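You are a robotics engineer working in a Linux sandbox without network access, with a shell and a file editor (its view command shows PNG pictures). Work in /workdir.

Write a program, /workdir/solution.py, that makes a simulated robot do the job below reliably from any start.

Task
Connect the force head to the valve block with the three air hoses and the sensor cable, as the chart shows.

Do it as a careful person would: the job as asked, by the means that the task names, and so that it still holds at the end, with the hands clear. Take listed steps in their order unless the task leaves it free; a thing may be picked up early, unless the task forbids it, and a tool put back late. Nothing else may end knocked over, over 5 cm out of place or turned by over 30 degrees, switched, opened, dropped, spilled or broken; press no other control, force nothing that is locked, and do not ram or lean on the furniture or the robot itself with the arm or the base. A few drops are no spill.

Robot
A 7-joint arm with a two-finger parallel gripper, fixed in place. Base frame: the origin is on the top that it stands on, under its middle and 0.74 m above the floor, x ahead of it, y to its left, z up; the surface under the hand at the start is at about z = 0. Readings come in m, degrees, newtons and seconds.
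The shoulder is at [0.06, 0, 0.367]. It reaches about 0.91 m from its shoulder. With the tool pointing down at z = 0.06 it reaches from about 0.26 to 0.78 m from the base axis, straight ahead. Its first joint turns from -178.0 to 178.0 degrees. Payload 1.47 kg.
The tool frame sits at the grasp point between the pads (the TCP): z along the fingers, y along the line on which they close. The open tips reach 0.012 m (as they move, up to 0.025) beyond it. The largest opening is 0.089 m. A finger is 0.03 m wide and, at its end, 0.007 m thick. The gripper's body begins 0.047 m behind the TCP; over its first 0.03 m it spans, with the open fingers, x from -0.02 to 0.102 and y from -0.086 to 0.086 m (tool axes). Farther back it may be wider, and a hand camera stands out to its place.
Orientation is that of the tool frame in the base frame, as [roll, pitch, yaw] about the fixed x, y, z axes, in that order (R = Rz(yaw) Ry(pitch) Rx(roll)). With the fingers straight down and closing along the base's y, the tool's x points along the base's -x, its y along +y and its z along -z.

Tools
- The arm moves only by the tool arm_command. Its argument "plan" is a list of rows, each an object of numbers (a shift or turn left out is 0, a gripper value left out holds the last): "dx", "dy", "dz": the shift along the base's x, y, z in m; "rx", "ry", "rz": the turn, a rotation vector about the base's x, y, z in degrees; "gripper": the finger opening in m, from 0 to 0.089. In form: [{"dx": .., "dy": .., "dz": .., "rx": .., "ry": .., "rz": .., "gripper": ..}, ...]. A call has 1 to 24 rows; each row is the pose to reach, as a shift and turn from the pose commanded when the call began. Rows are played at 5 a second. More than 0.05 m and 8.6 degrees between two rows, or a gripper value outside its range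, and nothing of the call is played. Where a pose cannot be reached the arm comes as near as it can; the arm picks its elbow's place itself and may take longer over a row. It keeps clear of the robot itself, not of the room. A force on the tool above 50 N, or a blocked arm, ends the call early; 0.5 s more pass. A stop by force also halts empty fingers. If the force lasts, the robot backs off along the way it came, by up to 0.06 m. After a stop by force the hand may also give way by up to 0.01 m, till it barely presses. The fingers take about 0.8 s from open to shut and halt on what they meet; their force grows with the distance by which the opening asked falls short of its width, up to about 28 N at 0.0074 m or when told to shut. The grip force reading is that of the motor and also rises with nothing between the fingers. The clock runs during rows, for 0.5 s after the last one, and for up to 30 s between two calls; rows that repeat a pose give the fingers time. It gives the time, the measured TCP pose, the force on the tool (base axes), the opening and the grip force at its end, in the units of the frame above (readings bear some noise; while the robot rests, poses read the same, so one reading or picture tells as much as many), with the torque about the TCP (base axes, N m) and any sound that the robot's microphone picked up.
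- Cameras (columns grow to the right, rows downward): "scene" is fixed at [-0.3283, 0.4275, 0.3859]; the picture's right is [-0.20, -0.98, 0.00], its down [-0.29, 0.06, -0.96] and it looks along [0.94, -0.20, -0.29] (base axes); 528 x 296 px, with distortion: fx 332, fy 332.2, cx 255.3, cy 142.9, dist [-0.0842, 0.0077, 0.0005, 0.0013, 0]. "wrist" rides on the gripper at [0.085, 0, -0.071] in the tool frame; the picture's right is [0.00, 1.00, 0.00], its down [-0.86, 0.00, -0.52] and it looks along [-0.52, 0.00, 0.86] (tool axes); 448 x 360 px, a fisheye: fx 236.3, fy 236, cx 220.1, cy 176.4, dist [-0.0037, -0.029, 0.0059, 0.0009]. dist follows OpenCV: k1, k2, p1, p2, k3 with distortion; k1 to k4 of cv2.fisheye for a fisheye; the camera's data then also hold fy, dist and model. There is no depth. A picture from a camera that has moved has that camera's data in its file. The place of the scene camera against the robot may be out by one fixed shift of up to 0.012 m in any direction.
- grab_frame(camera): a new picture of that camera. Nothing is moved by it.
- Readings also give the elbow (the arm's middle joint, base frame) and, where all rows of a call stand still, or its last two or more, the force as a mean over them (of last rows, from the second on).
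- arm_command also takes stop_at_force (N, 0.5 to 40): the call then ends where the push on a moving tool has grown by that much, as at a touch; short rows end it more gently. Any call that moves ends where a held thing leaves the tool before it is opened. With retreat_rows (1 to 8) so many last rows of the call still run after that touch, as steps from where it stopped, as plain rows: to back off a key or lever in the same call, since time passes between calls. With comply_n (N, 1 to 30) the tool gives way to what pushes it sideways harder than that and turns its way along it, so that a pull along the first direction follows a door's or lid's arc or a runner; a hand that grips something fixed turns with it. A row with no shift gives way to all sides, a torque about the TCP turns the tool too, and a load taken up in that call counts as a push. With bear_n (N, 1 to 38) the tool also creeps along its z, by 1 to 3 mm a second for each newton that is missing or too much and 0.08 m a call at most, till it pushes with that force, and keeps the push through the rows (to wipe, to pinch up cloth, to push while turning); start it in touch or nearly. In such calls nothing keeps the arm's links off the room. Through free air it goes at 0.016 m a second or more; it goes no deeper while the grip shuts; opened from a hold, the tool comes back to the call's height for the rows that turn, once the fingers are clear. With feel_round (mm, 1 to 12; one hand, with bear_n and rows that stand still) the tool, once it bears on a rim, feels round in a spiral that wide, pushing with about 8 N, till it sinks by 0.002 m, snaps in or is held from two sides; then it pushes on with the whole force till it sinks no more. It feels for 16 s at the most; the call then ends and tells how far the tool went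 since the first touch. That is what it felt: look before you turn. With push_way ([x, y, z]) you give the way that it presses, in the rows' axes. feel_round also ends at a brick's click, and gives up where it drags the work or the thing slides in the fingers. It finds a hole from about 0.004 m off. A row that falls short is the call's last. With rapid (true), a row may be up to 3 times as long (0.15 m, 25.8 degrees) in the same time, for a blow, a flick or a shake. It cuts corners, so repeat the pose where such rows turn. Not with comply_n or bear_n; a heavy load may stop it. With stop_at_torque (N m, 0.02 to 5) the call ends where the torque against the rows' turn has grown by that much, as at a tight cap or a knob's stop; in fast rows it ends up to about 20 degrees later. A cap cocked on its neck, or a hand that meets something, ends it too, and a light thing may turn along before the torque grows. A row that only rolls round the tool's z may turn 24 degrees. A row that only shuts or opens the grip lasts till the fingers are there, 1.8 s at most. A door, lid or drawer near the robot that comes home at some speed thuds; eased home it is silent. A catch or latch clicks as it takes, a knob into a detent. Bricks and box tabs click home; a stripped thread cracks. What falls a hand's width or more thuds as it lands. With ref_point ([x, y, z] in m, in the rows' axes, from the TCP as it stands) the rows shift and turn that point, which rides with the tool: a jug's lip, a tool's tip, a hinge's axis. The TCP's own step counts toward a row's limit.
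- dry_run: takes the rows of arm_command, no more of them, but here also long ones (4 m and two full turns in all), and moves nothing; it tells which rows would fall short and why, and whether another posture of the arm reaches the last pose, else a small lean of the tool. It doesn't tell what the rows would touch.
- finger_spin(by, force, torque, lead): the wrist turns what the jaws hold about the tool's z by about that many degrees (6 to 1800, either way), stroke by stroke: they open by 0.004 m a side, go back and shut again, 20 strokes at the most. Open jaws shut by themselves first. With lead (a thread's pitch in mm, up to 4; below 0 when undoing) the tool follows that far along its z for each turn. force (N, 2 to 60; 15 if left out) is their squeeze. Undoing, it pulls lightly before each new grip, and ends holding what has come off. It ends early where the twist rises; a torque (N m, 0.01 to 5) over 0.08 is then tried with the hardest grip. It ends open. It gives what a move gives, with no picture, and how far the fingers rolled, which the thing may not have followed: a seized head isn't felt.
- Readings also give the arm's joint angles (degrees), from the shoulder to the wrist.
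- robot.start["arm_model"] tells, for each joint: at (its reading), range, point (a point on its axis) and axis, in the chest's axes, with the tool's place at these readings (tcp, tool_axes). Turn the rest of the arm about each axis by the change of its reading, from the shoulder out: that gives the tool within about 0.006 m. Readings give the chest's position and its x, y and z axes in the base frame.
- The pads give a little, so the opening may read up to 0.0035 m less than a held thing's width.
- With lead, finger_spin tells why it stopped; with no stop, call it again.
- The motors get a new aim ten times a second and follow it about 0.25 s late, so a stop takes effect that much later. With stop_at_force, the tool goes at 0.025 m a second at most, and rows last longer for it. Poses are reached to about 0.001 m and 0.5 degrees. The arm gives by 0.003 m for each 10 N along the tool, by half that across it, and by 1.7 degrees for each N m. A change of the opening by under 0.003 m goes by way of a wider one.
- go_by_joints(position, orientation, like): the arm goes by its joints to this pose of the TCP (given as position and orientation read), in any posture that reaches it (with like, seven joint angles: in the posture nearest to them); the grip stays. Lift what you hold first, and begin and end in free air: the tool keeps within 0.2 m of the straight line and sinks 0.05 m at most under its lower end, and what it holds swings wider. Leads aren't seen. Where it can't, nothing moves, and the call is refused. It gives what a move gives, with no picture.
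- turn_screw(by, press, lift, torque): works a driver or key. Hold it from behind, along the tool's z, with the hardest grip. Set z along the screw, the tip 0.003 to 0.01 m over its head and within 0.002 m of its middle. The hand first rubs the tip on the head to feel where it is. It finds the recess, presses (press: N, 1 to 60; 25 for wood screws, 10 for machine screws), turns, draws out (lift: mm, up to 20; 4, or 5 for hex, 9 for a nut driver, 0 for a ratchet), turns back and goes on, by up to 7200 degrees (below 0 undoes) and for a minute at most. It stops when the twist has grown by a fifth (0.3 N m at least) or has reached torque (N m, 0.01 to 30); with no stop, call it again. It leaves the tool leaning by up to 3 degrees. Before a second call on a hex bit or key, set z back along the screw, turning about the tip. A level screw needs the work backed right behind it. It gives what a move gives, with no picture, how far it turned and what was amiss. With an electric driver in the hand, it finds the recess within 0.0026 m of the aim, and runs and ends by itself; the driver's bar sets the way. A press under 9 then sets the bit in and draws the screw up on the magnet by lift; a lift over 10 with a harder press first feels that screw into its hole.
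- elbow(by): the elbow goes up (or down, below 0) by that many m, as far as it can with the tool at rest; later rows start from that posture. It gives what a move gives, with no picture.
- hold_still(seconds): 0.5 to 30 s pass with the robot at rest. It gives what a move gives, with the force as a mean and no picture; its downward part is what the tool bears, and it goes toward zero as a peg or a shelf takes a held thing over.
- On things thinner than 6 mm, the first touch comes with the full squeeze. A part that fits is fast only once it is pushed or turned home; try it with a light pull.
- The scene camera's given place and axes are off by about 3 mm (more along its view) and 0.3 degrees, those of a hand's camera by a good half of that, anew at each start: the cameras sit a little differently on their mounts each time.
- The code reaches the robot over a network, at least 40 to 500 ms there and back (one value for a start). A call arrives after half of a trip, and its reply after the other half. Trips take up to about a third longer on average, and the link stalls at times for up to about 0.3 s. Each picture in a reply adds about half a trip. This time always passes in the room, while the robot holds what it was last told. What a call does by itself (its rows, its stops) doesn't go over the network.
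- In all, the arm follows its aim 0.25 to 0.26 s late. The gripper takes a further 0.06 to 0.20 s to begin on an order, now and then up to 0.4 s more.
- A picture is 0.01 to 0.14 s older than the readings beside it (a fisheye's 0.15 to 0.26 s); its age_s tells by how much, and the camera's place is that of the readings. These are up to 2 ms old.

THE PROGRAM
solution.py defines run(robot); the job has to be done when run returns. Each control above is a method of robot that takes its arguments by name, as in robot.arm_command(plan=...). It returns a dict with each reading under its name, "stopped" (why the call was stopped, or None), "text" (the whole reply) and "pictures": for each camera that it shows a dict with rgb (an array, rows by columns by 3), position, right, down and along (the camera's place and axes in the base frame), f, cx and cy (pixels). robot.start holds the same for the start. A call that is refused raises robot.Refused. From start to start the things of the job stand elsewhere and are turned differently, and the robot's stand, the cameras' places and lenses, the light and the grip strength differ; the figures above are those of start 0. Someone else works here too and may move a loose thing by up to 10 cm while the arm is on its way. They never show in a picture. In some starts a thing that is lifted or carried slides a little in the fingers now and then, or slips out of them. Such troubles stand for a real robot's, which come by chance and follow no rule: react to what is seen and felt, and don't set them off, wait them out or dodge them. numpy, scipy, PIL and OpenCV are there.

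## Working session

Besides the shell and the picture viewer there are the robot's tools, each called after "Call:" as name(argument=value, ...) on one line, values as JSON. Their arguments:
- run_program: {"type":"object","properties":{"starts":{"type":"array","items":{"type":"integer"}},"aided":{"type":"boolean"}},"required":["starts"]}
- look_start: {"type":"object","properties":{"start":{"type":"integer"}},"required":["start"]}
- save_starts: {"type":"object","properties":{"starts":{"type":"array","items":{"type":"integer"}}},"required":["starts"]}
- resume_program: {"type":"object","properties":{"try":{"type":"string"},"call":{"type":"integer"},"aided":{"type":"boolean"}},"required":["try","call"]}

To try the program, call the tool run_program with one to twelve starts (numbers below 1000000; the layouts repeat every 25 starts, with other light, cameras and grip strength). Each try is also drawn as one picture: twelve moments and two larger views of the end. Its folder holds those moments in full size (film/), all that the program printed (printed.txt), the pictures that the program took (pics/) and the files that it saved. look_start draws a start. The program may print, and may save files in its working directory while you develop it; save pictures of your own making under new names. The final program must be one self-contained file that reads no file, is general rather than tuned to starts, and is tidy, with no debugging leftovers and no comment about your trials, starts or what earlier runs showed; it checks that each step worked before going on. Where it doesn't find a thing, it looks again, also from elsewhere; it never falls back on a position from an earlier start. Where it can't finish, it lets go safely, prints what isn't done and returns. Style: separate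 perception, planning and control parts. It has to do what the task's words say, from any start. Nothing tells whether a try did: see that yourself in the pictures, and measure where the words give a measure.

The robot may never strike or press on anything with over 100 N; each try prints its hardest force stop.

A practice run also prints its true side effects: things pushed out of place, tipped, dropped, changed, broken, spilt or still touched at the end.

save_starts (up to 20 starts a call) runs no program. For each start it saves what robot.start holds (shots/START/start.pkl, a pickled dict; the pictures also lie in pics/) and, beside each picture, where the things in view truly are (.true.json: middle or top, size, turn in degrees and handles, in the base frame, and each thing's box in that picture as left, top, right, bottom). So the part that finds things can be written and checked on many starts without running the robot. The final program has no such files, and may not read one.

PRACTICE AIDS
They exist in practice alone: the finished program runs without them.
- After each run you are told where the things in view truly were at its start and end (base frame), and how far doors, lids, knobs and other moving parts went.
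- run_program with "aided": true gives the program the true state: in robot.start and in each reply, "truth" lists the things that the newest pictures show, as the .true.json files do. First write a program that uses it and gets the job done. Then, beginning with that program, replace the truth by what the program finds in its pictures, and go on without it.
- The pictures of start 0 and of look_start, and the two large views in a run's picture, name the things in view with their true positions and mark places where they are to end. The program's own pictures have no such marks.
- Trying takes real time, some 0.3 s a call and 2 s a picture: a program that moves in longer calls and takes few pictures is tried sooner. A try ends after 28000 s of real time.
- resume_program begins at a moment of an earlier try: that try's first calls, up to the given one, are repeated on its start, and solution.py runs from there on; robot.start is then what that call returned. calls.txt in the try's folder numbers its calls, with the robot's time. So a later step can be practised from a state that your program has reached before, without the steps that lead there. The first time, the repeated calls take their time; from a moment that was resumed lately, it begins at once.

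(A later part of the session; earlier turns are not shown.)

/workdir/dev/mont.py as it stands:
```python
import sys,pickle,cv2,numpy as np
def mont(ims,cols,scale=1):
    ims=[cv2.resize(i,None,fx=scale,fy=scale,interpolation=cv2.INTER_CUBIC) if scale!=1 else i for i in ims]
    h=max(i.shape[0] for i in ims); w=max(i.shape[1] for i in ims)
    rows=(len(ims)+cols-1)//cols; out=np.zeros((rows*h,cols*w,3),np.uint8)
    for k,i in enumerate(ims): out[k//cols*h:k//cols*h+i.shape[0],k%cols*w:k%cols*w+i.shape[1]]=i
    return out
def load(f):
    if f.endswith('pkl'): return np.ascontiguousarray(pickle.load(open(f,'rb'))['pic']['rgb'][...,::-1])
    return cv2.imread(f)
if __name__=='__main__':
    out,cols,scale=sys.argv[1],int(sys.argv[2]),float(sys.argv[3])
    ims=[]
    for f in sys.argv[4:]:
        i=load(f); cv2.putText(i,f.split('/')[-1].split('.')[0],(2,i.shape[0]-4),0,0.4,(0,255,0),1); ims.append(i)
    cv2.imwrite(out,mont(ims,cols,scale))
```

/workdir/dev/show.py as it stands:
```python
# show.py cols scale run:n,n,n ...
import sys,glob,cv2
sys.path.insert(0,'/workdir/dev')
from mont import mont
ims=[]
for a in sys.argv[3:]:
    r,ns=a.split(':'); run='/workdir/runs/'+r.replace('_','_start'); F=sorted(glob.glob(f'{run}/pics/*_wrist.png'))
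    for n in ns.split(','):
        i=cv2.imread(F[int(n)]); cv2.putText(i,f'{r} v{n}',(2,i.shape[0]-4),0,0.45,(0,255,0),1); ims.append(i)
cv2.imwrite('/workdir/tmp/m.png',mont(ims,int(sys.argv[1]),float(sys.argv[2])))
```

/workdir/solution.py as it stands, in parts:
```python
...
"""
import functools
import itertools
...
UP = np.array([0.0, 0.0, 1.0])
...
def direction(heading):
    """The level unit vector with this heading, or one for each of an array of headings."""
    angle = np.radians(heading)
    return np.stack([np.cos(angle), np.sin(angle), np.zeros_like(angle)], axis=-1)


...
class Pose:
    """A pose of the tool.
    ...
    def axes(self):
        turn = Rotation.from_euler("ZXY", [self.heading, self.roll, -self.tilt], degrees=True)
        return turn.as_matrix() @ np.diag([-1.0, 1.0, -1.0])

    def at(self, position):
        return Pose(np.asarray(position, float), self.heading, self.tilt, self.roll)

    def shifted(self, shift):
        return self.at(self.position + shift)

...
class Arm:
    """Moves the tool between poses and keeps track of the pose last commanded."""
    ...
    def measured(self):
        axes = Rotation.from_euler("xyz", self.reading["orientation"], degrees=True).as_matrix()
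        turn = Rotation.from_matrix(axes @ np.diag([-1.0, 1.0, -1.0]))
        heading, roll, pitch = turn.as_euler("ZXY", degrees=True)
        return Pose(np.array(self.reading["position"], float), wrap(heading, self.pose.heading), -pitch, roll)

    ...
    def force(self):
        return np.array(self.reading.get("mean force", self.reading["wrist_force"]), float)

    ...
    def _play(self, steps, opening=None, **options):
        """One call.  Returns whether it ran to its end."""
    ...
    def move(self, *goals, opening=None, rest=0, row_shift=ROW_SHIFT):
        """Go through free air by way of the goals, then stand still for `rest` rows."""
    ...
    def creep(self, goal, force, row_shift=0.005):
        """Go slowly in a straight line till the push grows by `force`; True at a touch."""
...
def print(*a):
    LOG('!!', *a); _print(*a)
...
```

View /workdir/tmp/m.png

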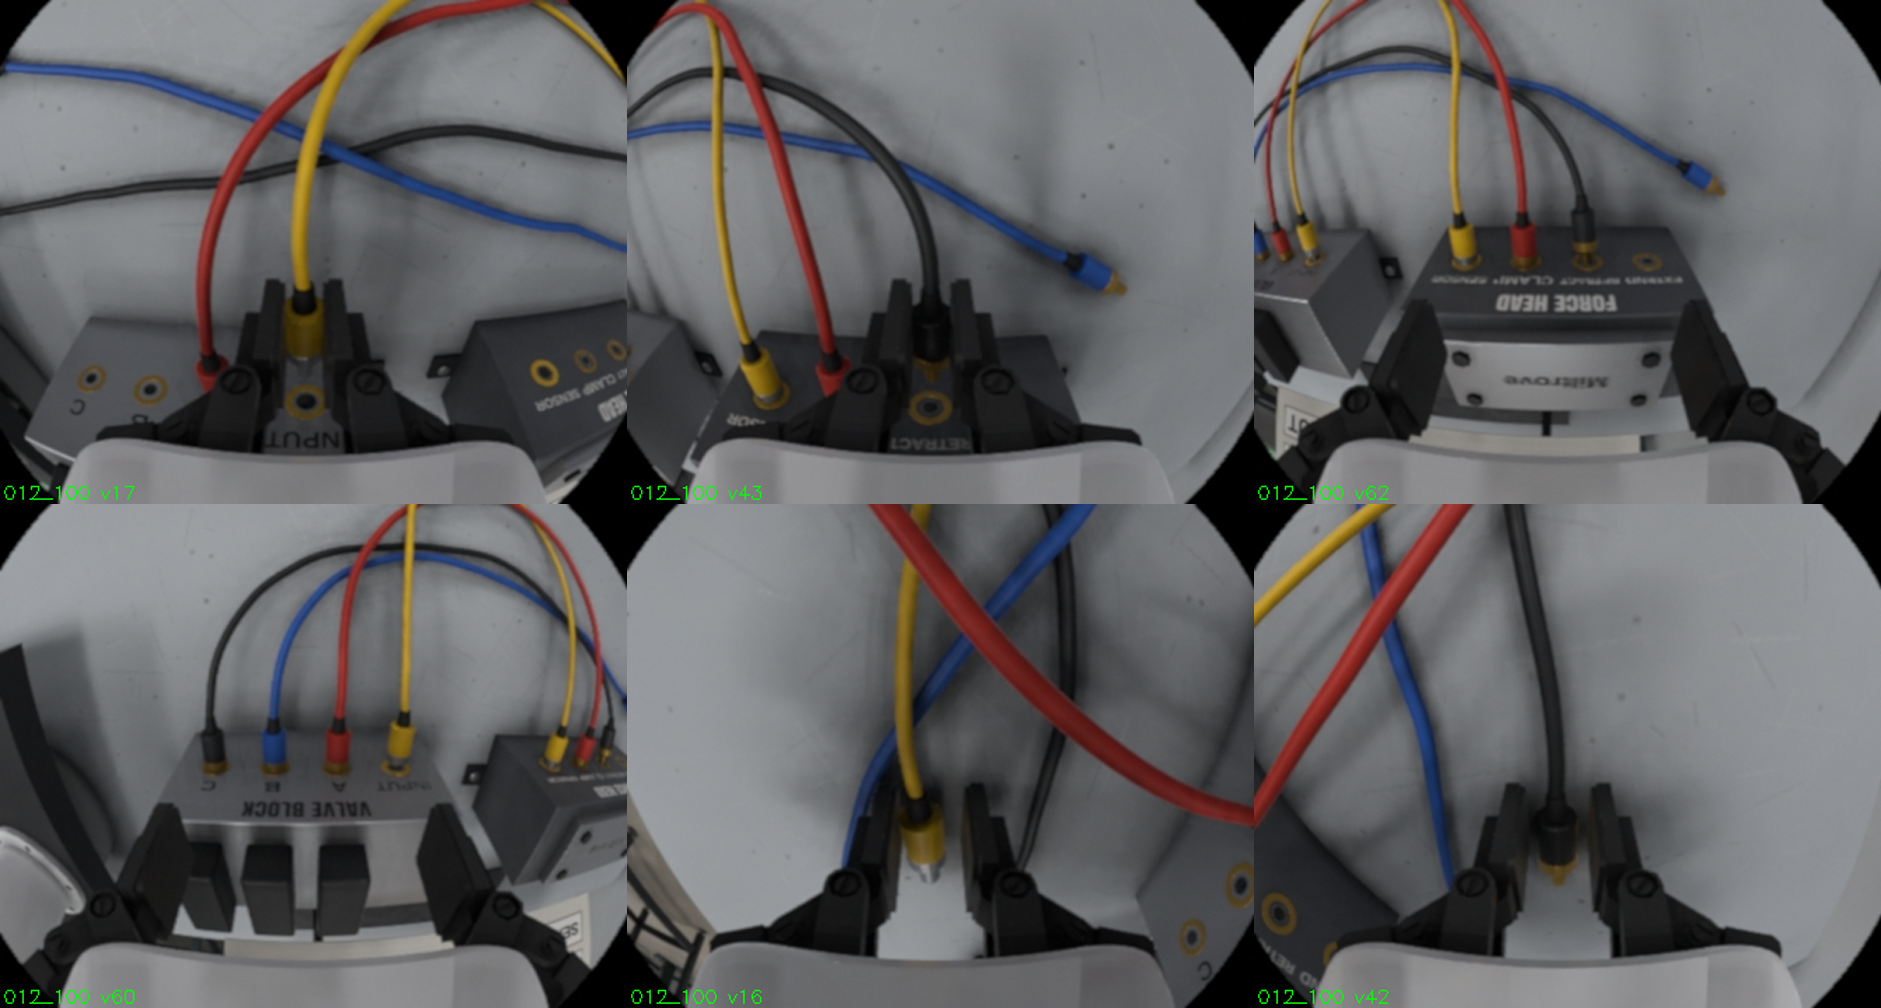

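```bash
cd /workdir; cat > dev/x_push.py <<'EOF'

def run(robot):
    arm = Arm(robot)
    arm.pose = Pose(arm.pose.position, -90.0 + 0*arm.pose.heading, 0.0, 0.0)
    m = arm.measured
    print('start', m)
    # commanded pose is what the earlier try commanded; treat the measured one as it
    arm.pose = m
    way = direction(-90.0)
    start = arm.pose
    arm._play([start.shifted(0.008 * way)] * 2)
    for k in range(9, 32):
        arm._play([start.shifted(0.001 * k * way)] * 3)
        m = arm.measured
        print(k, np.round((m.position - start.position) * 1000, 1), round(m.tilt, 1), arm.force, arm.reading['torque'], arm.reading.get('heard'), arm.width)
        if abs(arm.force[1]) > 32: break
    robot.grab_frame(camera='wrist')
EOF
cat src/*.py dev/x_push.py > solution.py; sed -i 's/^import functools/import functools\nLOG=print/' solution.py; python -c "import solution"
```

```text
(no output)
```

Call:
resume_program(try="012_start100", call=62)

```text
start 100: the program ran to its end; ended at 140 s after 25 calls; force stops 0; side effects: al yellow cable b is still touched; picture: runs/013_start100/film.png
truly, at the start (base frame, m): red air hose middle [0.571, 0.324, 0.004]; red coupling middle [0.828, 0.303, 0.007], turned 82.0 degrees; red coupling middle [0.313, 0.345, 0.007], turned 81.0 degrees; blue air hose middle [0.453, 0.208, 0.005]; blue coupling middle [0.705, 0.16, 0.007], turned 84.0 degrees; blue coupling middle [0.206, 0.279, 0.007], turned 75.0 degrees; yellow sensor cable middle [0.565, 0.245, 0.004]; yellow connector middle [0.823, 0.248, 0.007], turned 88.0 degrees; yellow connector middle [0.307, 0.238, 0.008], turned -176.0 degrees; black air hose middle [0.421, 0.212, 0.004]; black coupling middle [0.677, 0.227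, 0.007], turned 84.0 degrees; black coupling middle [0.164, 0.194, 0.007], turned 84.0 degrees
truly, at the end (base frame, m): red air hose middle [0.519, 0.269, 0.019]; red coupling middle [0.763, 0.319, 0.007], turned -89.0 degrees; red coupling middle [0.361, 0.117, 0.055], turned -165.0 degrees; blue air hose middle [0.455, 0.21, 0.005]; blue coupling middle [0.706, 0.16, 0.007], turned 85.0 degrees; blue coupling middle [0.212, 0.294, 0.007], turned 64.0 degrees; yellow sensor cable middle [0.558, 0.258, 0.018]; yellow connector middle [0.799, 0.252, 0.007], turned -103.0 degrees; yellow connector middle [0.403, 0.122, 0.057], turned -88.0 degrees; black air hose middle [0.421, 0.212, 0.004]; black coupling middle [0.677, 0.227, 0.007], turned 83.0 degrees; black coupling middle [0.164, 0.194, 0.007], turned 89.0 degrees
start Pose(position=array([0.404 , 0.1523, 0.0731]), heading=np.float64(-90.10069812673859), tilt=np.float64(-0.4000006092158357), roll=np.float64(0.09999756306806779))
9 [-1.3 -8.7  0.5] -0.3 [ 0.58  0.17 -0.33] [0.0, 0.01, -0.02] None 0.0149
10 [-1.4 -9.9  0.5] -0.3 [ 0.05  0.06 -0.21] [-0.03, -0.02, 0.01] None 0.0149
11 [ -0.6 -11.2   0.3] -0.3 [ 0.27  0.18 -0.3 ] [0.01, -0.01, -0.03] None 0.0149
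12 [ -0.9 -12.1   0.1] -0.3 [-0.26 -0.11 -0.18] [0.02, -0.02, 0.0] None 0.0149
13 [ -1.  -13.1   0.3] -0.3 [-0.2   0.27 -0.37] [0.01, 0.01, -0.02] None 0.0149
14 [ -0.4 -14.    0.2] -0.3 [-0.23 -0.12  0.01] [0.02, 0.03, -0.01] None 0.0149
15 [ -0.5 -15.1   0.2] -0.3 [-0.07  0.28  0.5 ] [-0.01, 0.01, -0.03] None 0.0149
16 [ -0.7 -15.6   0.3] -0.3 [0.04 0.88 0.27] [-0.01, 0.0, -0.01] None 0.0149
17 [ -0.7 -15.7   0.8] -0.2 [-1.84  2.33  3.51] [-0.09, 0.08, -0.07] None 0.0149
18 [ -0.8 -17.    0.8] -0.2 [-1.9   3.27  3.45] [-0.06, 0.02, -0.05] None 0.0149
19 [ -0.8 -17.5   0.9] -0.3 [-2.19  3.44  3.17] [-0.08, 0.06, -0.08] None 0.0149
20 [ -0.8 -17.9   0.9] -0.3 [-1.89  3.94  3.66] [-0.06, 0.06, -0.08] None 0.0149
21 [ -0.8 -18.8   1. ] -0.4 [-1.75  4.63  3.13] [-0.04, 0.03, -0.06] None 0.0149
22 [ -0.8 -18.8   1. ] -0.4 [-1.86  4.52  3.04] [0.0, 0.02, -0.04] None 0.0149
23 [ -0.9 -20.8   0.8] -0.4 [-1.37  4.31  2.63] [-0.04, 0.0, -0.04] None 0.0149
24 [ -1.  -21.1   0.9] -0.4 [-1.56  5.07  2.75] [0.0, 0.06, -0.06] None 0.0149
25 [ -1.  -21.2   0.9] -0.5 [-2.83  7.84  3.29] [0.01, 0.05, -0.07] None 0.0149
26 [ -1.  -21.8   1. ] -0.5 [-3.06  9.44  2.45] [0.07, 0.06, -0.08] None 0.0149
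27 [ -1.  -22.1   1. ] -0.6 [-2.36  9.66  2.72] [0.04, 0.07, -0.09] None 0.0149
28 [ -1.  -22.2   1. ] -0.6 [-2.62  9.6   2.59] [0.07, 0.05, -0.07] None 0.0149
29 [ -1.1 -22.3   1. ] -0.7 [-2.14 11.54  2.57] [0.12, 0.04, -0.08] None 0.0149
30 [ -1.2 -22.8   1. ] -0.7 [-1.69 13.29  1.75] [0.11, 0.02, -0.05] None 0.0149
31 [ -1.3 -23.4   1.1] -0.8 [-2.58 15.21  1.85] [0.11, 0.07, -0.1] None 0.0149
```

```bash
cd /workdir; sed -i 's/arm._play(\[start.shifted(0.008 \* way)\] \* 2)/arm._play([start.shifted(0.001 * k * way) for k in range(2, 28, 2)])/; s/range(9, 32)/range(28, 48)/' dev/x_push.py; sed -i "s/if abs(arm.force\[1\]) > 32: break/if abs(arm.force[1]) > 34: break/" dev/x_push.py; cat src/*.py dev/x_push.py > solution.py; sed -i 's/^import functools/import functools\nLOG=print/' solution.py; python -c "import solution"
```

```text
(no output)
```

Call:
resume_program(try="012_start100", call=62)

```text
start 100: the program ran to its end; ended at 139 s after 22 calls; force stops 0; side effects: al yellow cable b is still touched; picture: runs/014_start100/film.png
truly, at the start (base frame, m): red air hose middle [0.571, 0.324, 0.004]; red coupling middle [0.828, 0.303, 0.007], turned 82.0 degrees; red coupling middle [0.313, 0.345, 0.007], turned 81.0 degrees; blue air hose middle [0.453, 0.208, 0.005]; blue coupling middle [0.705, 0.16, 0.007], turned 84.0 degrees; blue coupling middle [0.206, 0.279, 0.007], turned 75.0 degrees; yellow sensor cable middle [0.565, 0.245, 0.004]; yellow connector middle [0.823, 0.248, 0.007], turned 88.0 degrees; yellow connector middle [0.307, 0.238, 0.008], turned -176.0 degrees; black air hose middle [0.421, 0.212, 0.004]; black coupling middle [0.677, 0.227, 0.007], turned 84.0 degrees; black coupling middle [0.164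, 0.194, 0.007], turned 84.0 degrees
truly, at the end (base frame, m): red air hose middle [0.52, 0.267, 0.019]; red coupling middle [0.764, 0.32, 0.007], turned -77.0 degrees; red coupling middle [0.361, 0.117, 0.055], turned -165.0 degrees; blue air hose middle [0.455, 0.21, 0.005]; blue coupling middle [0.706, 0.16, 0.007], turned 85.0 degrees; blue coupling middle [0.212, 0.294, 0.007], turned 64.0 degrees; yellow sensor cable middle [0.558, 0.256, 0.018]; yellow connector middle [0.799, 0.252, 0.007], turned -103.0 degrees; yellow connector middle [0.403, 0.117, 0.056], turned -94.0 degrees; black air hose middle [0.421, 0.212, 0.004]; black coupling middle [0.677, 0.227, 0.007], turned 83.0 degrees; black coupling middle [0.164, 0.194, 0.007], turned 89.0 degrees
start Pose(position=array([0.404 , 0.1523, 0.0731]), heading=np.float64(-90.10069812673859), tilt=np.float64(-0.4000006092158357), roll=np.float64(0.09999756306806779))
28 [ -1.2 -22.1   1.1] -0.7 [-0.03 11.55  0.35] [0.13, -0.02, -0.02] None 0.0149
29 [ -1.2 -22.3   1.1] -0.7 [-0.18 11.17  0.59] [0.11, -0.02, 0.0] None 0.0149
30 [ -1.1 -23.    1.1] -0.8 [-1.31 13.29  0.79] [0.11, 0.04, -0.04] None 0.0149
31 [ -1.2 -23.5   1.1] -0.8 [-1.45 14.83  0.68] [0.21, 0.0, -0.03] None 0.0149
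32 [ -1.2 -23.7   1.3] -0.8 [-1.24 15.47  0.31] [0.2, 0.03, -0.05] None 0.0149
33 [ -1.2 -24.1   1.3] -0.9 [-2.5  17.16  1.1 ] [0.22, 0.07, -0.08] None 0.0149
34 [ -1.3 -24.7   1.2] -0.9 [-1.87 18.98  0.27] [0.18, 0.03, -0.03] None 0.0149
35 [ -1.2 -26.    0.9] -0.8 [-1.8  17.04  0.51] [0.13, 0.02, -0.03] None 0.0149
36 [ -1.1 -27.5   0.9] -0.7 [-1.91 16.79  0.64] [0.12, 0.02, -0.05] snap 0.0149
37 [ -1.1 -27.6   0.9] -0.7 [-2.04 17.63  0.92] [0.12, 0.02, -0.05] None 0.0149
38 [ -1.2 -27.7   1. ] -0.9 [-0.94 20.15 -2.69] [0.16, 0.05, -0.07] None 0.0149
39 [ -1.2 -27.7   1. ] -0.9 [-1.15 21.81 -0.12] [0.15, 0.06, -0.08] None 0.0149
40 [ -1.2 -27.7   1. ] -0.9 [-1.01 21.61 -0.72] [0.19, 0.04, -0.07] None 0.0149
41 [ -1.3 -27.7   1. ] -0.9 [-0.71 23.91 -0.58] [0.17, 0.02, -0.07] None 0.0149
42 [ -1.3 -27.8   1. ] -1.1 [-2.32 28.33 -0.74] [0.23, 0.03, -0.1] None 0.0149
43 [ -1.3 -27.9   1. ] -1.2 [-1.58 29.79 -1.63] [0.33, 0.09, -0.1] None 0.0149
44 [ -1.3 -28.    1. ] -1.2 [-3.02 30.97 -0.93] [0.33, 0.04, -0.11] None 0.0149
45 [ -1.5 -28.6   0.6] -1.4 [-2.5  32.86 -2.6 ] [0.41, 0.01, -0.08] None 0.0149
46 [ -1.5 -28.7   0.5] -1.5 [-1.39 33.83 -4.33] [0.46, 0.04, -0.08] None 0.0149
47 [ -1.5 -28.7   0.5] -1.5 [-1.77 34.03 -4.15] [0.43, 0.01, -0.09] None 0.0149
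```

```bash
cd /workdir; cat > dev/x_push.py <<'EOF'

def run(robot):
    arm = Arm(robot)
    arm.pose = Pose(arm.pose.position, -90.0, 0.0, 0.0)
    arm.pose = start = arm.measured
    way = direction(-90.0)
    for dx, dz in ((0,0),(-3,1),(-4,1),(-5,1),(1,1),(2,1),(3,1),(-1,3),(-1,4),(-1,5),(-1,-1),(-1,-2),(-1,-3),(-1,1)):
        a = start.shifted(np.array([dx, 0, dz]) * 0.001 + 0.008 * way)
        arm.move(a, rest=2)
        m0 = arm.measured
        t = arm.creep(a.shifted(0.020 * way), 7, 0.002)
        m = arm.measured
        print((dx, dz), np.round((m0.position - start.position) * 1000, 1), t, np.round((m.position - start.position) * 1000, 1), round(m.tilt, 1), arm.force, arm.width)
        arm.move(arm.pose.shifted(-0.012 * way), row_shift=0.004)
    arm.move(a, rest=2)
    t = arm.creep(a.shifted(0.040 * way), 27, 0.002)
    print(arm.reading['text'])
    print(np.round((arm.measured.position - start.position) * 1000, 1), np.round((arm.pose.position - start.position) * 1000, 1))
    robot.grab_frame(camera='wrist')
EOF
cat src/*.py dev/x_push.py > solution.py; sed -i 's/^import functools/import functools\nLOG=print/' solution.py; python -c "import solution"
```

```text
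(no output)
```

Call:
resume_program(try="012_start100", call=62)

```text
start 100: the program ran to its end; ended at 184 s after 45 calls; force stops 0; side effects: al yellow cable b is still touched; picture: runs/015_start100/film.png
truly, at the start (base frame, m): red air hose middle [0.571, 0.324, 0.004]; red coupling middle [0.828, 0.303, 0.007], turned 82.0 degrees; red coupling middle [0.313, 0.345, 0.007], turned 81.0 degrees; blue air hose middle [0.453, 0.208, 0.005]; blue coupling middle [0.705, 0.16, 0.007], turned 84.0 degrees; blue coupling middle [0.206, 0.279, 0.007], turned 75.0 degrees; yellow sensor cable middle [0.565, 0.245, 0.004]; yellow connector middle [0.823, 0.248, 0.007], turned 88.0 degrees; yellow connector middle [0.307, 0.238, 0.008], turned -176.0 degrees; black air hose middle [0.421, 0.212, 0.004]; black coupling middle [0.677, 0.227, 0.007], turned 84.0 degrees; black coupling middle [0.164, 0.194, 0.007], turned 84.0 degrees
truly, at the end (base frame, m): red air hose middle [0.52, 0.268, 0.018]; red coupling middle [0.765, 0.321, 0.007], turned -78.0 degrees; red coupling middle [0.361, 0.117, 0.055], turned 158.0 degrees; blue air hose middle [0.455, 0.21, 0.005]; blue coupling middle [0.706, 0.16, 0.007], turned 85.0 degrees; blue coupling middle [0.212, 0.294, 0.007], turned 64.0 degrees; yellow sensor cable middle [0.557, 0.257, 0.018]; yellow connector middle [0.798, 0.253, 0.007], turned -105.0 degrees; yellow connector middle [0.403, 0.117, 0.057], turned -92.0 degrees; black air hose middle [0.421, 0.212, 0.004]; black coupling middle [0.677, 0.227, 0.007], turned 83.0 degrees; black coupling middle [0.164, 0.194, 0.007], turned 89.0 degrees
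(0, 0) [-1.2 -7.8 -0.1] True [ -0.8 -16.7   0.9] -0.1 [-0.7 -0.1  2.5] 0.0149
(-3, 1) [-4.  -7.8  0.7] True [ -3.7 -14.1   1.3] -0.6 [ 0.   1.6 -0.8] 0.0149
(-4, 1) [-4.3 -8.2  2. ] True [ -4.4 -13.8   1.7] -0.4 [ 0.1  0.5 -1. ] 0.0149
(-5, 1) [-5.  -8.   0.7] True [ -6.1 -13.8   0.8] -0.4 [-0.5  0.1 -0.2] 0.0149
(1, 1) [ 0.7 -8.   0.3] True [ -0.7 -20.1   0.9] -0.3 [ 0.4 -2.8 -0.6] 0.0149
(2, 1) [ 1.  -7.1  0.8] True [  1.4 -13.9   1. ] -0.6 [0.7 0.6 0.3] 0.0149
(3, 1) [ 1.9 -9.   1. ] True [  1.8 -14.    1.4] -0.6 [-0.2  0.3 -0.8] 0.0149
(-1, 3) [-1.5 -7.6  2.9] True [ -1.5 -15.3   2. ] -0.6 [-0.7  0.2 -1.4] 0.0149
(-1, 4) [-2.  -7.1  3.6] True [ -1.2 -13.8   4.6] -0.4 [-0.3  0.4 -0.2] 0.0149
(-1, 5) [-1.7 -7.6  4.3] True [ -1.8 -13.9   5.6] -0.4 [-0.3  0.7  0.6] 0.0149
(-1, -1) [-2.2 -9.  -1.3] True [ -1.1 -15.8   0.8] -0.3 [-0.1  0.3  2.5] 0.0149
(-1, -2) [-2.1 -7.8 -1.8] True [ -1.8 -14.1  -1.9] -0.4 [-0.4  0.4 -0.1] 0.0149
(-1, -3) [-1.7 -7.7 -3.7] True [ -1.4 -14.1  -3.3] -0.7 [ 0.   1.9 -0.6] 0.0149
(-1, 1) [-1.8 -7.7  0.9] True [ -0.9 -16.5   0.8] -0.2 [0.7 0.1 0.4] 0.0149
time_s: 183.5
position: [0.4027, 0.1246, 0.0736]
orientation: [179.7, -0.6, 90.2]
wrist_force: [1.2, 2.1, -0.9]
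torque: [-0.1, -0.05, 0.08]
width: 0.0149
finger_force: 27.7
joint angles: [7.9, 16.2, 9.8, 150.4, -9.7, 13.4, -63.4]
elbow: [0.1898, 0.0281, 0.6345]
joints allow a turn about the tool's z of: [290.0, -150.0]
chest position: [-0.0, 0.0001, 0.3672]
chest axes: [[1.0, 0.0, 0.0], [0.0, 1.0, 0.0], [0.0, 0.0, 1.0]]
heard: snap
stopped in row 20: the force on the tool changed by as much as was asked; the commanded pose now lies on the row's line, as far along as the tool got
[ -1.3 -27.7   0.5] [ -1.  -27.7   1. ]
```

```bash
cd /workdir; cat > dev/x_push.py <<'EOF'

def run(robot):
    arm = Arm(robot)
    arm.pose = Pose(arm.pose.position, -90.0, 0.0, 0.0)
    arm.pose = arm.measured
    print(arm.pose)
    way = direction(-90.0)
    start = Pose(np.array([0.631, 0.105 + 0.035 + 0.012, 0.0735]), arm.pose.heading)
    off = start.axes.T @ (0.035 * way - 0.0185 * UP)
    tip = lambda p: p.position + p.axes @ off
    for dx, dz in ((0,0),(3,0),(0,3),(0,-3),(-3,2),(0,0)):
        a = start.shifted(np.array([dx, 0, dz]) * 0.001)
        arm.move(a, a.shifted(0.008 * way), rest=2)
        t0 = arm.reading['time_s']
        arm._play([arm.pose] * 3, bear_n=9, feel_round=6, push_way=way.tolist())
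        m = arm.measured
        print((dx, dz), np.round((tip(m) - tip(start)) * 1000, 1), round(m.tilt, 1), round(m.heading, 1), round(m.roll, 1), arm.force, arm.width, arm.reading['time_s'] - t0, arm.reading['stopped'])
        arm.move(start.at(tip(m) - start.axes @ off), rest=2)
        print('   level', np.round((tip(arm.measured) - tip(start)) * 1000, 1), arm.force)
        keep = arm.pose
        if (dx, dz) == (0, 0) and t0 > 420: break
        arm.move(arm.pose.shifted(-0.016 * way), row_shift=0.004)
    t = arm.creep(arm.pose.shifted(0.030 * way), 27, 0.002)
    print(arm.reading['text'])
    print(np.round((tip(arm.measured) - tip(start)) * 1000, 1))
    robot.grab_frame(camera='wrist')
EOF
cat src/*.py dev/x_push.py > solution.py; sed -i 's/^import functools/import functools\nLOG=print/' solution.py; python -c "import solution"
```

```text
(no output)
```

Call:
resume_program(try="012_start100", call=219)

```text
start 100: the program crashed; ended at 418 s after 4 calls; force stops 0; side effects: al black hose a is still touched; picture: runs/016_start100/film.png
truly, at the start (base frame, m): red air hose middle [0.571, 0.324, 0.004]; red coupling middle [0.828, 0.303, 0.007], turned 82.0 degrees; red coupling middle [0.313, 0.345, 0.007], turned 81.0 degrees; blue air hose middle [0.453, 0.208, 0.005]; blue coupling middle [0.705, 0.16, 0.007], turned 84.0 degrees; blue coupling middle [0.206, 0.279, 0.007], turned 75.0 degrees; yellow sensor cable middle [0.565, 0.245, 0.004]; yellow connector middle [0.823, 0.248, 0.007], turned 88.0 degrees; yellow connector middle [0.307, 0.238, 0.008], turned -176.0 degrees; black air hose middle [0.421, 0.212, 0.004]; black coupling middle [0.677, 0.227, 0.007], turned 84.0 degrees; black coupling middle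 [0.164, 0.194, 0.007], turned 84.0 degrees
truly, at the end (base frame, m): red air hose middle [0.474, 0.243, 0.032]; red coupling middle [0.589, 0.117, 0.055], turned 177.0 degrees; red coupling middle [0.361, 0.117, 0.055], turned 149.0 degrees; blue air hose middle [0.49, 0.213, 0.016]; blue coupling middle [0.725, 0.151, 0.008], turned -117.0 degrees; blue coupling middle [0.319, 0.117, 0.055], turned -179.0 degrees; yellow sensor cable middle [0.473, 0.252, 0.029]; yellow connector middle [0.547, 0.117, 0.055], turned 179.0 degrees; yellow connector middle [0.403, 0.123, 0.055], turned 92.0 degrees; black air hose middle [0.454, 0.216, 0.035]; black coupling middle [0.631, 0.117, 0.055], turned 118.0 degrees; black coupling middle [0.278, 0.117, 0.055], turned 39.0 degrees
Pose(position=array([0.6319, 0.1592, 0.0747]), heading=np.float64(-89.92229387586428), tilt=np.float64(-6.400038667700753), roll=np.float64(0.1987535788169263))
(0, 0) [  0.1 -19.9   0.5] -0.9 -90.0 -0.5 [-0.63  7.49 -0.81] 0.0149 17.80000000000001 None
   level [ -0.3 -23.4   0.2] [ 2.64 15.29 -4.32]
Traceback (most recent call last):
  File "solution.py", line 1545, in run
    arm.move(arm.pose.shifted(-0.016 * way), row_shift=0.004)
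    ~~~~~~~~^^^^^^^^^^^^^^^^^^^^^^^^^^^^^^^^^^^^^^^^^^^^^^^^^
  File "solution.py", line 1228, in move
    raise Trouble("the arm fell short of a pose")
<run_path>.Trouble: the arm fell short of a pose
```

```bash
cd /workdir; cat > dev/plans.py <<'EOF'
import sys,re,glob
for run in sys.argv[1:]:
  for d in sorted(glob.glob('/workdir/runs/'+run.replace('_','_start'))):
    print('==',d.split('/')[-1]); cur=''
    for l in open(d+'/log.txt'):
        w=l.split()
        if len(w)<3: continue
        if w[2]=='plan':
            if cur: print(cur)
            g=re.findall(r'G\((\S+) (\S+) \S+ h(\S+) st(\S+) f(\S+) r(\S+)\)',l)
            cur=f'{w[1]} {w[3][:3]}{"N" if w[4]=="-1" else "F"} '+' > '.join(f'{x[1:]},{y[1:]} h{h}'+(f' s{float(s)*1000:.0f}' if i==0 and float(s)>.04 else '')+(f' r{r}' if r!='0' else '') for i,(x,y,h,s,f,r) in enumerate(g))
        elif w[2]=='!!':
            t=l.split(': ',1)[-1].strip()
            if 'Trouble' in l: cur+=' !'+t[:34]
            else: cur+='\n'+' '.join(w[1:])[:200]
        elif w[2]=='pushed': cur+=f' [{float(w[3])*1000:.0f} {w[4]}]'
        elif w[2]=='note': cur+=' {'+' '.join(w[3:])+'}'
    print(cur)
EOF
python dev/plans.py 012_109 012_111 012_123
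```

```text
== 012_start109
v13 yelN .461,.165 h-169 s165 > .464,.185 h-199
v15 redN .298,.344 h-188 [16 snap]
v19 yelN .438,.178 h-192 s141 > .359,.241 h-192
v21 bluN .224,.312 h-184 [16 snap]
v25 yelN .353,.218 h-59 s77 > .335,.269 h-179 !another lead is in the way.
v29 yelN .353,.217 h-59 s77 > .335,.269 h-179 !it cannot be taken where it was se
v33 blaN .214,.186 h-175 s77 > .266,.194 h-175
v35 blaN .225,.189 h-175 [14 snap]
v39 yelN .395,.224 h-103 s77 > .450,.232 h-133 !another lead is in the way.
v43 yelN .393,.224 h-102 s77 > .459,.226 h-147 !the fingers came down on something
v48 yelN .449,.260 h-173 s157 > .406,.306 h-218 !another lead is in the way.
v52 yelN .473,.263 h-172 s181 > .403,.306 h-202 !the fingers came down on something
v54 yelF .742,.201 h-17 s77 > .595,.220 h-17
v56 yelF .665,.171 h-58 [16 snap]
v60 blaF .687,.232 h-10 [8 None]
v64 redF .514,.364 h5 s205 > .482,.289 h5 !another lead is in the way.
v66 redF .514,.365 h6 s205 > .482,.290 h6
v68 redF .640,.322 h-27 r60 [16 snap]
v72 bluF .635,.380 h12 s85 > .615,.296 h-3
v74 bluF .679,.291 h-5 [16 snap]
v83 yelN .327,.227 h-62 s101 > .310,.286 h-167 !the fingers came down on something
v88 yelN .324,.220 h-49 s101 > .308,.289 h-154 !the fingers came down on something
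v94 blaF .524,.239 h-22 s229 > .345,.327 h-7 !a move was stopped: stopped in row
v97 blaF .622,.246 h-26 [14 snap]
v107 !! Not done: the yellow lead's plug on the near block
== 012_start111
v13 yelN .452,.211 h-133 s149 > .349,.215 h-133
v15 yelN .361,.226 h-126 s165 > .373,.295 h-156
v17 yelN .283,.199 h-130 r50 [12 None]
v21 redN .271,.217 h-149 [14 snap]
v25 bluN .215,.226 h-142 [14 snap]
v29 blaN .419,.232 h-125 s253 > .444,.321 h-140
v31 blaN .400,.252 h-130 s173 > .408,.278 h-160
v33 blaN .285,.213 h-156 r10 [14 snap]
v37 yelF .608,.448 h14 s85 > .476,.398 h-1
v39 yelF .526,.395 h-2 !a move was stopped: stopped in row
v42 yelF .534,.403 h-12 [12 None]
v46 redF .573,.491 h28 !another lead is in the way.
v48 redF .573,.492 h27 !another lead is in the way.
v50 blaF .476,.430 h31 s85 > .458,.379 h1 !another lead is in the way.
v52 redF .573,.491 h28 !the fingers came down on something
v54 blaF .451,.417 h29 s109 > .452,.395 h-16 !another lead is in the way.
v57 redF .478,.442 h-135 s141 > .436,.441 h-180 !another lead is in the way.
v59 bluF .507,.437 h26 s77 > .505,.419 h-4 !another lead is in the way.
v61 blaF .451,.418 h32 s109 > .452,.395 h-13 !another lead is in the way.
v63 redF .572,.490 h26 [15 snap]
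v67 blaF .402,.402 h41 s125 > .351,.427 h11
v69 bluF .471,.463 h16 [15 snap]
v73 blaF .416,.483 h-98 s77 > .424,.463 h-158
v75 blaF .442,.476 h-123 s77 > .453,.461 h-168
v77 blaF .495,.495 h38 [6 None]
v88 yelN .370,.213 h-42 s133 > .416,.329 h-102 !the fingers did not close on it al
v92 yelN .353,.231 h-44 s149 > .393,.345 h-89 !the fingers did not close on it al
v98 yelN .296,.330 h-90 s189 > .372,.391 h-120
v102 yelN .374,.220 h-52 [6 None] [7 None] !the plug did not latch.
v106 yelN .292,.335 h-69 s157 > .296,.360 h-114
v109 yelN .287,.318 h-77 s109 > .285,.342 h-122
v111 yelN .256,.282 h-85 [15 snap]
v116 yelF .469,.308 h-51 s109 > .436,.411 h24 !the fingers did not close on it al
v120 yelF .468,.309 h-51 s109 > .436,.410 h24 !the fingers did not close on it al
v124 blaF .408,.324 h33 s229 > .250,.279 h48 !another lead is in the way.
v128 blaF .488,.343 h-17 s149 > .368,.407 h28 !the fingers did not close on it al
v132 yelF .404,.367 h-17 s197 > .276,.351 h13 !the fingers came down on something
v136 blaF .408,.322 h34 s229 > .251,.277 h49 !a move was stopped: stopped in row
v140 yelF .449,.328 h-46 s141 > .421,.443 h14
v143 yelF .472,.536 h47 s77 > .454,.479 h17
v145 yelF .493,.493 h18 [15 snap]
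v149 blaF .488,.439 h25 [12 snap]
v154 !! Done: all four leads are connected as the chart shows.
== 012_start123
v10 bluN .314,.295 h-201 [14 snap]
v14 yelN .228,.253 h-189 [15 snap]
v18 blaN .428,.201 h-139 s109 > .309,.236 h-154
v20 redN .156,.368 h-182 [14 snap]
v24 blaN .260,.219 h-160 [9 None]
v28 yelF .532,.314 h-51 r20 [15 snap]
v32 redF .545,.384 h-2 s173 > .499,.286 h-2
v34 bluF .621,.272 h-38 [16 snap]
v38 redF .657,.349 h-19 r30 [17 snap]
v42 blaF .641,.366 h-144 s77 > .610,.307 h-174
v44 blaF .678,.317 h12 [8 None]
v55 blaF .577,.209 h-55 s165 > .532,.325 h-25 !another lead is in the way.
v59 blaF .463,.245 h11 s293 > .301,.326 h26 !it cannot be taken where it was se
v63 blaF .461,.245 h9 s293 > .299,.323 h24 !another lead is in the way.
v66 blaF .579,.207 h-56 s157 > .539,.321 h-11 !another lead is in the way.
v70 blaF .462,.246 h11 s285 > .303,.318 h26 !it cannot be taken where it was se
v74 blaF .546,.234 h-22 s205 > .160,.352 h-7 !the fingers came down on something
v78 blaF .583,.208 h-59 s157 > .541,.312 h-14 !the fingers came down on something
v86 blaF .557,.233 h-24 s197 > .470,.346 h6 !the fingers came down on something
v94 blaN .316,.204 h-134 s77 > .281,.218 h-164
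v97 blaN .238,.192 h-160 s77 > .266,.248 h-175
v100 blaN .217,.237 h-171 [9 None]
v105 blaF .584,.204 h-64 s149 > .561,.304 h-34 !another lead is in the way.
v109 blaF .585,.203 h-64 s157 > .555,.310 h-34 !another lead is in the way.
v113 blaF .582,.205 h-61 s157 > .539,.310 h-16 !another lead is in the way.
v117 blaF .456,.247 h12 s293 > .298,.318 h27 !a move was stopped: stopped in row
v120 blaF .383,.233 h14 s349 > .309,.254 h29 !another lead is in the way.
v123 blaF .461,.252 h8 s269 > .424,.277 h23 !the arm fell short of a pose.
v125 blaF .315,.247 h-152 s389 > .311,.213 h-137
v127 blaF .569,.273 h-14 s101 > .571,.308 h16
v134 !! Not done: the black lead's plug on the near block; the blue lead's plug on the far block; the black lead's plug on the far block
```

```bash
cd /workdir; python dev/show.py 4 1.1 012_109:10,11,17,23,24,25,37,39,43,46,50,52
```

```text
(no output)
```

View /workdir/tmp/m.png

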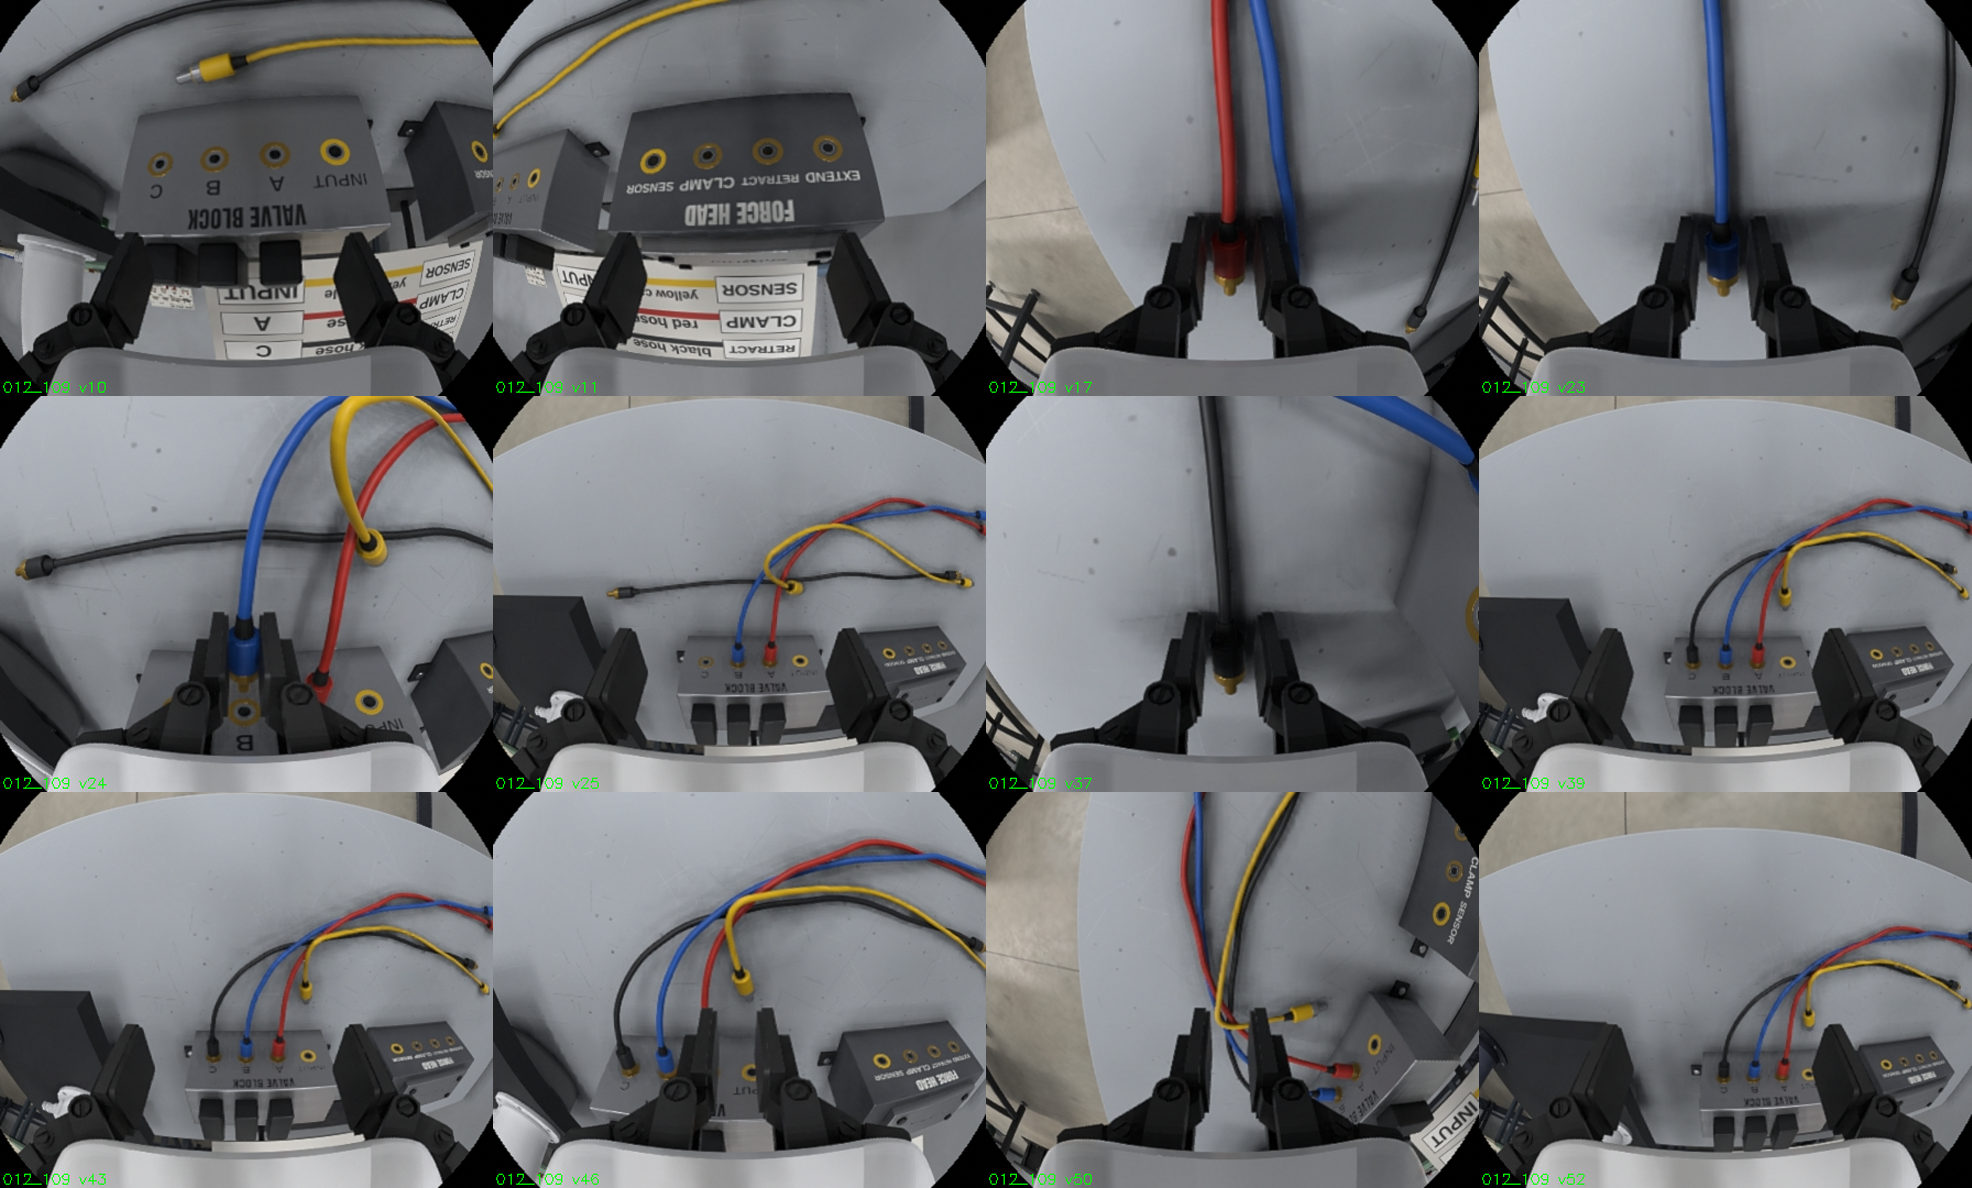

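```bash
cd /workdir; python dev/plans.py 012_110 012_115 012_118 | cut -c1-110
```

```text
== 012_start110
v11 yelN .351,.185 h-170 s77 > .281,.201 h-170
v14 yelN .237,.193 h-166 [15 snap]
v19 redN .311,.293 h-177 [15 snap]
v24 bluN .194,.239 h-176 s93 > .266,.237 h-161
v27 bluN .209,.220 h-163 !another lead is in the way.
v30 blaN .473,.140 h-179 s341 > .556,.215 h-194
v32 blaN .446,.217 h-176 s229 > .417,.305 h-191
v34 blaN .251,.216 h-140 r20 [9 None]
v38 bluN .240,.238 h-155 s77 > .267,.273 h-170
v40 bluN .219,.264 h-171 [13 None]
v43 !! Stopped: the arm fell short of a pose
v43 !! Not done: the yellow lead's plug on the far block; the red lead's plug on the far block; the blue lead'
== 012_start115
v10 redN .204,.258 h-165 s77 > .250,.246 h-165 !another lead is in the way.
v12 redN .227,.266 h-163 s101 > .258,.291 h-193
v14 redN .189,.309 h-197 r-8 [16 snap]
v18 yelN .335,.251 h-165 r60 !the fingers came down on something
v20 blaN .321,.230 h-183 r30 !the fingers came down on something
v22 yelN .375,.261 h-167 s77 > .370,.292 h-167
v24 yelN .330,.284 h-163 r-8 [15 snap]
v28 blaN .321,.229 h-184 [10 None]
v32 bluN .482,.230 h-162 s205 > .392,.275 h-177
v36 bluN .439,.350 h-171 s261 > .567,.379 h-186 !the fingers came down on something
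v42 bluN .392,.317 h-124 s165 > .322,.354 h-154 !another lead is in the way.
v46 bluN .382,.296 h-102 s141 > .327,.326 h-147 !another lead is in the way.
v51 bluN .393,.317 h-132 s165 > .324,.351 h-162 !another lead is in the way.
v57 bluN .355,.277 h-79 s133 > .334,.326 h-139 !another lead is in the way.
v62 bluN .353,.300 h-99 s157 > .328,.345 h-144 !another lead is in the way.
v67 bluN .355,.276 h-78 s133 > .334,.311 h-138 !another lead is in the way.
v71 yelF .637,.299 h-18 r50 [15 snap]
v75 redF .631,.377 h10 s117 > .569,.303 h-5
v77 blaF .685,.238 h-12 [8 None]
v81 bluF .670,.337 h-10 s125 > .612,.271 h-25
v83 redF .673,.307 h-17 s77 > .596,.341 h-17
v85 bluF .721,.238 h-26 !another lead is in the way.
v87 redF .599,.379 h3 s125 > .517,.359 h-12
v89 redF .613,.394 h0 s85 > .525,.343 h0
v91 bluF .692,.253 h-14 s77 > .625,.246 h-14 !another lead is in the way.
v93 bluF .670,.261 h-19 s101 > .587,.269 h-19
v95 redF .384,.271 h-102 s381 > .334,.199 h-117 !another lead is in the way.
v98 redF .446,.382 h-118 s253 > .334,.324 h-118
v101 redF .324,.394 h-126 s221 > .312,.323 h-126
v105 redF .298,.358 h-93 s77 > .296,.342 h-153 !it cannot be taken where it was se
v107 bluF .718,.267 h-7 r-8 !another lead is in the way.
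v109 bluF .677,.270 h-5 s77 > .594,.284 h-5
v111 bluF .654,.304 h-1 s85 > .556,.307 h-1
v113 bluF .597,.337 h8 s141 > .506,.319 h-22
v119 bluN .336,.193 h-106 s93 > .276,.247 h-151
v121 bluN .215,.210 h-162 r10 !another lead is in the way.
v123 bluN .256,.221 h-163 s77 > .266,.251 h-178
v126 bluN .219,.252 h-187 [16 snap]
v131 redF .320,.394 h46 s213 > .303,.324 h46 !it cannot be taken where it was se
v134 blaF .557,.220 h-38 s189 > .509,.298 h-8
v138 blaF .636,.274 h-23 [8 None]
v143 redF .307,.372 h-104 s245 > .307,.312 h-119 !it cannot be taken where it was se
v146 redF .307,.346 h-83 s269 > .303,.284 h-98 !it cannot be taken where it was se
v149 bluF .570,.364 h-2 s141 > .545,.308 h-2
v152 bluF .620,.350 h-15 s85 > .617,.279 h-15 !another lead is in the way.
v155 redF .314,.321 h-68 s293 > .290,.256 h-83
v160 redF .282,.341 h-95 s77 > .298,.336 h-155 !it cannot be taken where it was se
v163 redF .278,.316 h-89 s101 > .271,.327 h-164 !it cannot be taken where it was se
v166 bluF .566,.359 h1 s149 > .544,.307 h-14
v169 bluF .666,.305 h-24 r40 [15 snap]
v174 redF .291,.295 h-53 s125 > .296,.311 h-128 !it cannot be taken where it was se
v177 redF .286,.347 h-88 s77 > .296,.342 h-163 !it cannot be taken where it was se
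v184 redF .286,.343 h-93 s77 > .284,.334 h-153 !it cannot be taken where it was se
v187 redF .285,.322 h-88 s101 > .279,.321 h-148 !it cannot be taken where it was se
v190 redF .291,.296 h-50 s125 > .282,.312 h-125 !it cannot be taken where it was se
v193 blaF .562,.217 h-47 s181 > .501,.326 h-17 !another lead is in the way.
v197 blaF .539,.235 h-25 s213 > .153,.356 h-10 !a move was stopped: stopped in row
v199 !! Stopped: the arm fell short of a pose
v199 !! Not done: the red lead's plug on the far block; the black lead's plug on the far block
== 012_start118
v11 yelN .442,.146 h-90 s93 > .448,.237 h-180 !the fingers came down on something
v14 redN .155,.317 h-187 [14 snap]
v19 bluN .195,.357 h-186 [14 snap]
v24 blaN .226,.218 h-191 s77 > .252,.208 h-176
v27 blaN .210,.206 h-177 [12 snap]
v32 yelN .448,.168 h-97 s117 > .478,.248 h-127
v34 yelN .418,.172 h-107 [12 None]
v38 yelF .638,.265 h2 s221 > .331,.269 h2
v40 yelF .533,.277 h-8 [12 None]
v44 blaF .487,.228 h-13 s245 > .460,.267 h2
v46 blaF .664,.216 h-20 [14 snap]
v50 redF .519,.320 h1 s245 > .368,.305 h1
v53 redF .334,.318 h-112 s293 > .341,.305 h-127 !it cannot be taken where it was se
v56 bluF .334,.318 h-108 s293 > .283,.278 h-123 !it cannot be taken where it was se
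v59 redF .352,.206 h-70 s405 > .358,.185 h-85 !the fingers did not close on it al
v63 redF .344,.341 h-111 s269 > .337,.320 h-126 !it cannot be taken where it was se
v66 bluF .315,.247 h-82 s365 > .279,.229 h-97 !it cannot be taken where it was se
v69 bluF .336,.320 h-110 s285 > .290,.279 h-125 !another lead is in the way.
v74 redF .339,.255 h-88 s357 > .365,.184 h-88 !it cannot be taken where it was se
v77 bluF .318,.198 h-82 s413 > .331,.182 h-97 !the fingers came down on something
v81 bluF .346,.344 h-113 s261 > .291,.263 h-113
v85 redF .295,.352 h-92 s85 > .321,.333 h-152 !it cannot be taken where it was se
v88 redF .293,.332 h-102 s101 > .303,.339 h-177 !the fingers came down on something
v93 redF .287,.313 h-100 s117 > .226,.282 h-175 !it cannot be taken where it was se
v96 bluF .293,.260 h-76 s133 > .261,.299 h-136
v125 yelF .441,.328 h-65 s77 > .445,.319 h-185
v129 yelF .526,.159 h-46 [14 snap]
v135 redF .320,.394 h-125 s213 > .323,.316 h-125
v140 redF .338,.395 h-116 s213 > .356,.316 h-116
v145 redF .347,.391 h-116 s213 > .343,.281 h-116
v150 redF .342,.391 h-112 s213 > .374,.280 h-112
v155 redF .359,.389 h-114 s221 > .381,.307 h-114
v160 redF .359,.390 h-119 s213 > .351,.293 h-134
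v165 redF .358,.394 h-122 s205 > .302,.315 h-122
v170 redF .294,.355 h-92 s77 > .296,.345 h-167 !it cannot be taken where it was se
v195 redF .293,.358 h-92 s77 > .299,.336 h-152 !it cannot be taken where it was se
v199 redF .293,.334 h-96 s101 > .293,.325 h-156 !it cannot be taken where it was se
v203 redF .287,.309 h-98 s133 > .291,.302 h-158 !it cannot be taken where it was se
v207 redF .291,.330 h-98 s101 > .293,.323 h-158 !it cannot be taken where it was se
v211 redF .292,.364 h-96 s77 > .296,.343 h-156 !it cannot be taken where it was se
v215 redF .288,.306 h-96 s133 > .292,.299 h-156 !it cannot be taken where it was se
v222 redF .303,.394 h47 s229 > .301,.344 h32 !it cannot be taken where it was se
v226 redF .288,.279 h-63 s349 > .287,.237 h-78 !it cannot be taken where it was se
v236 !! Not done: the blue lead's plug on the near block; the red lead's plug on the far block; the blue lead'
```

```bash
cd /workdir; python dev/show.py 4 1.1 012_118:48,50,52,53,135,140 012_115:75,83,87,89,95,131
```

```text
(no output)
```

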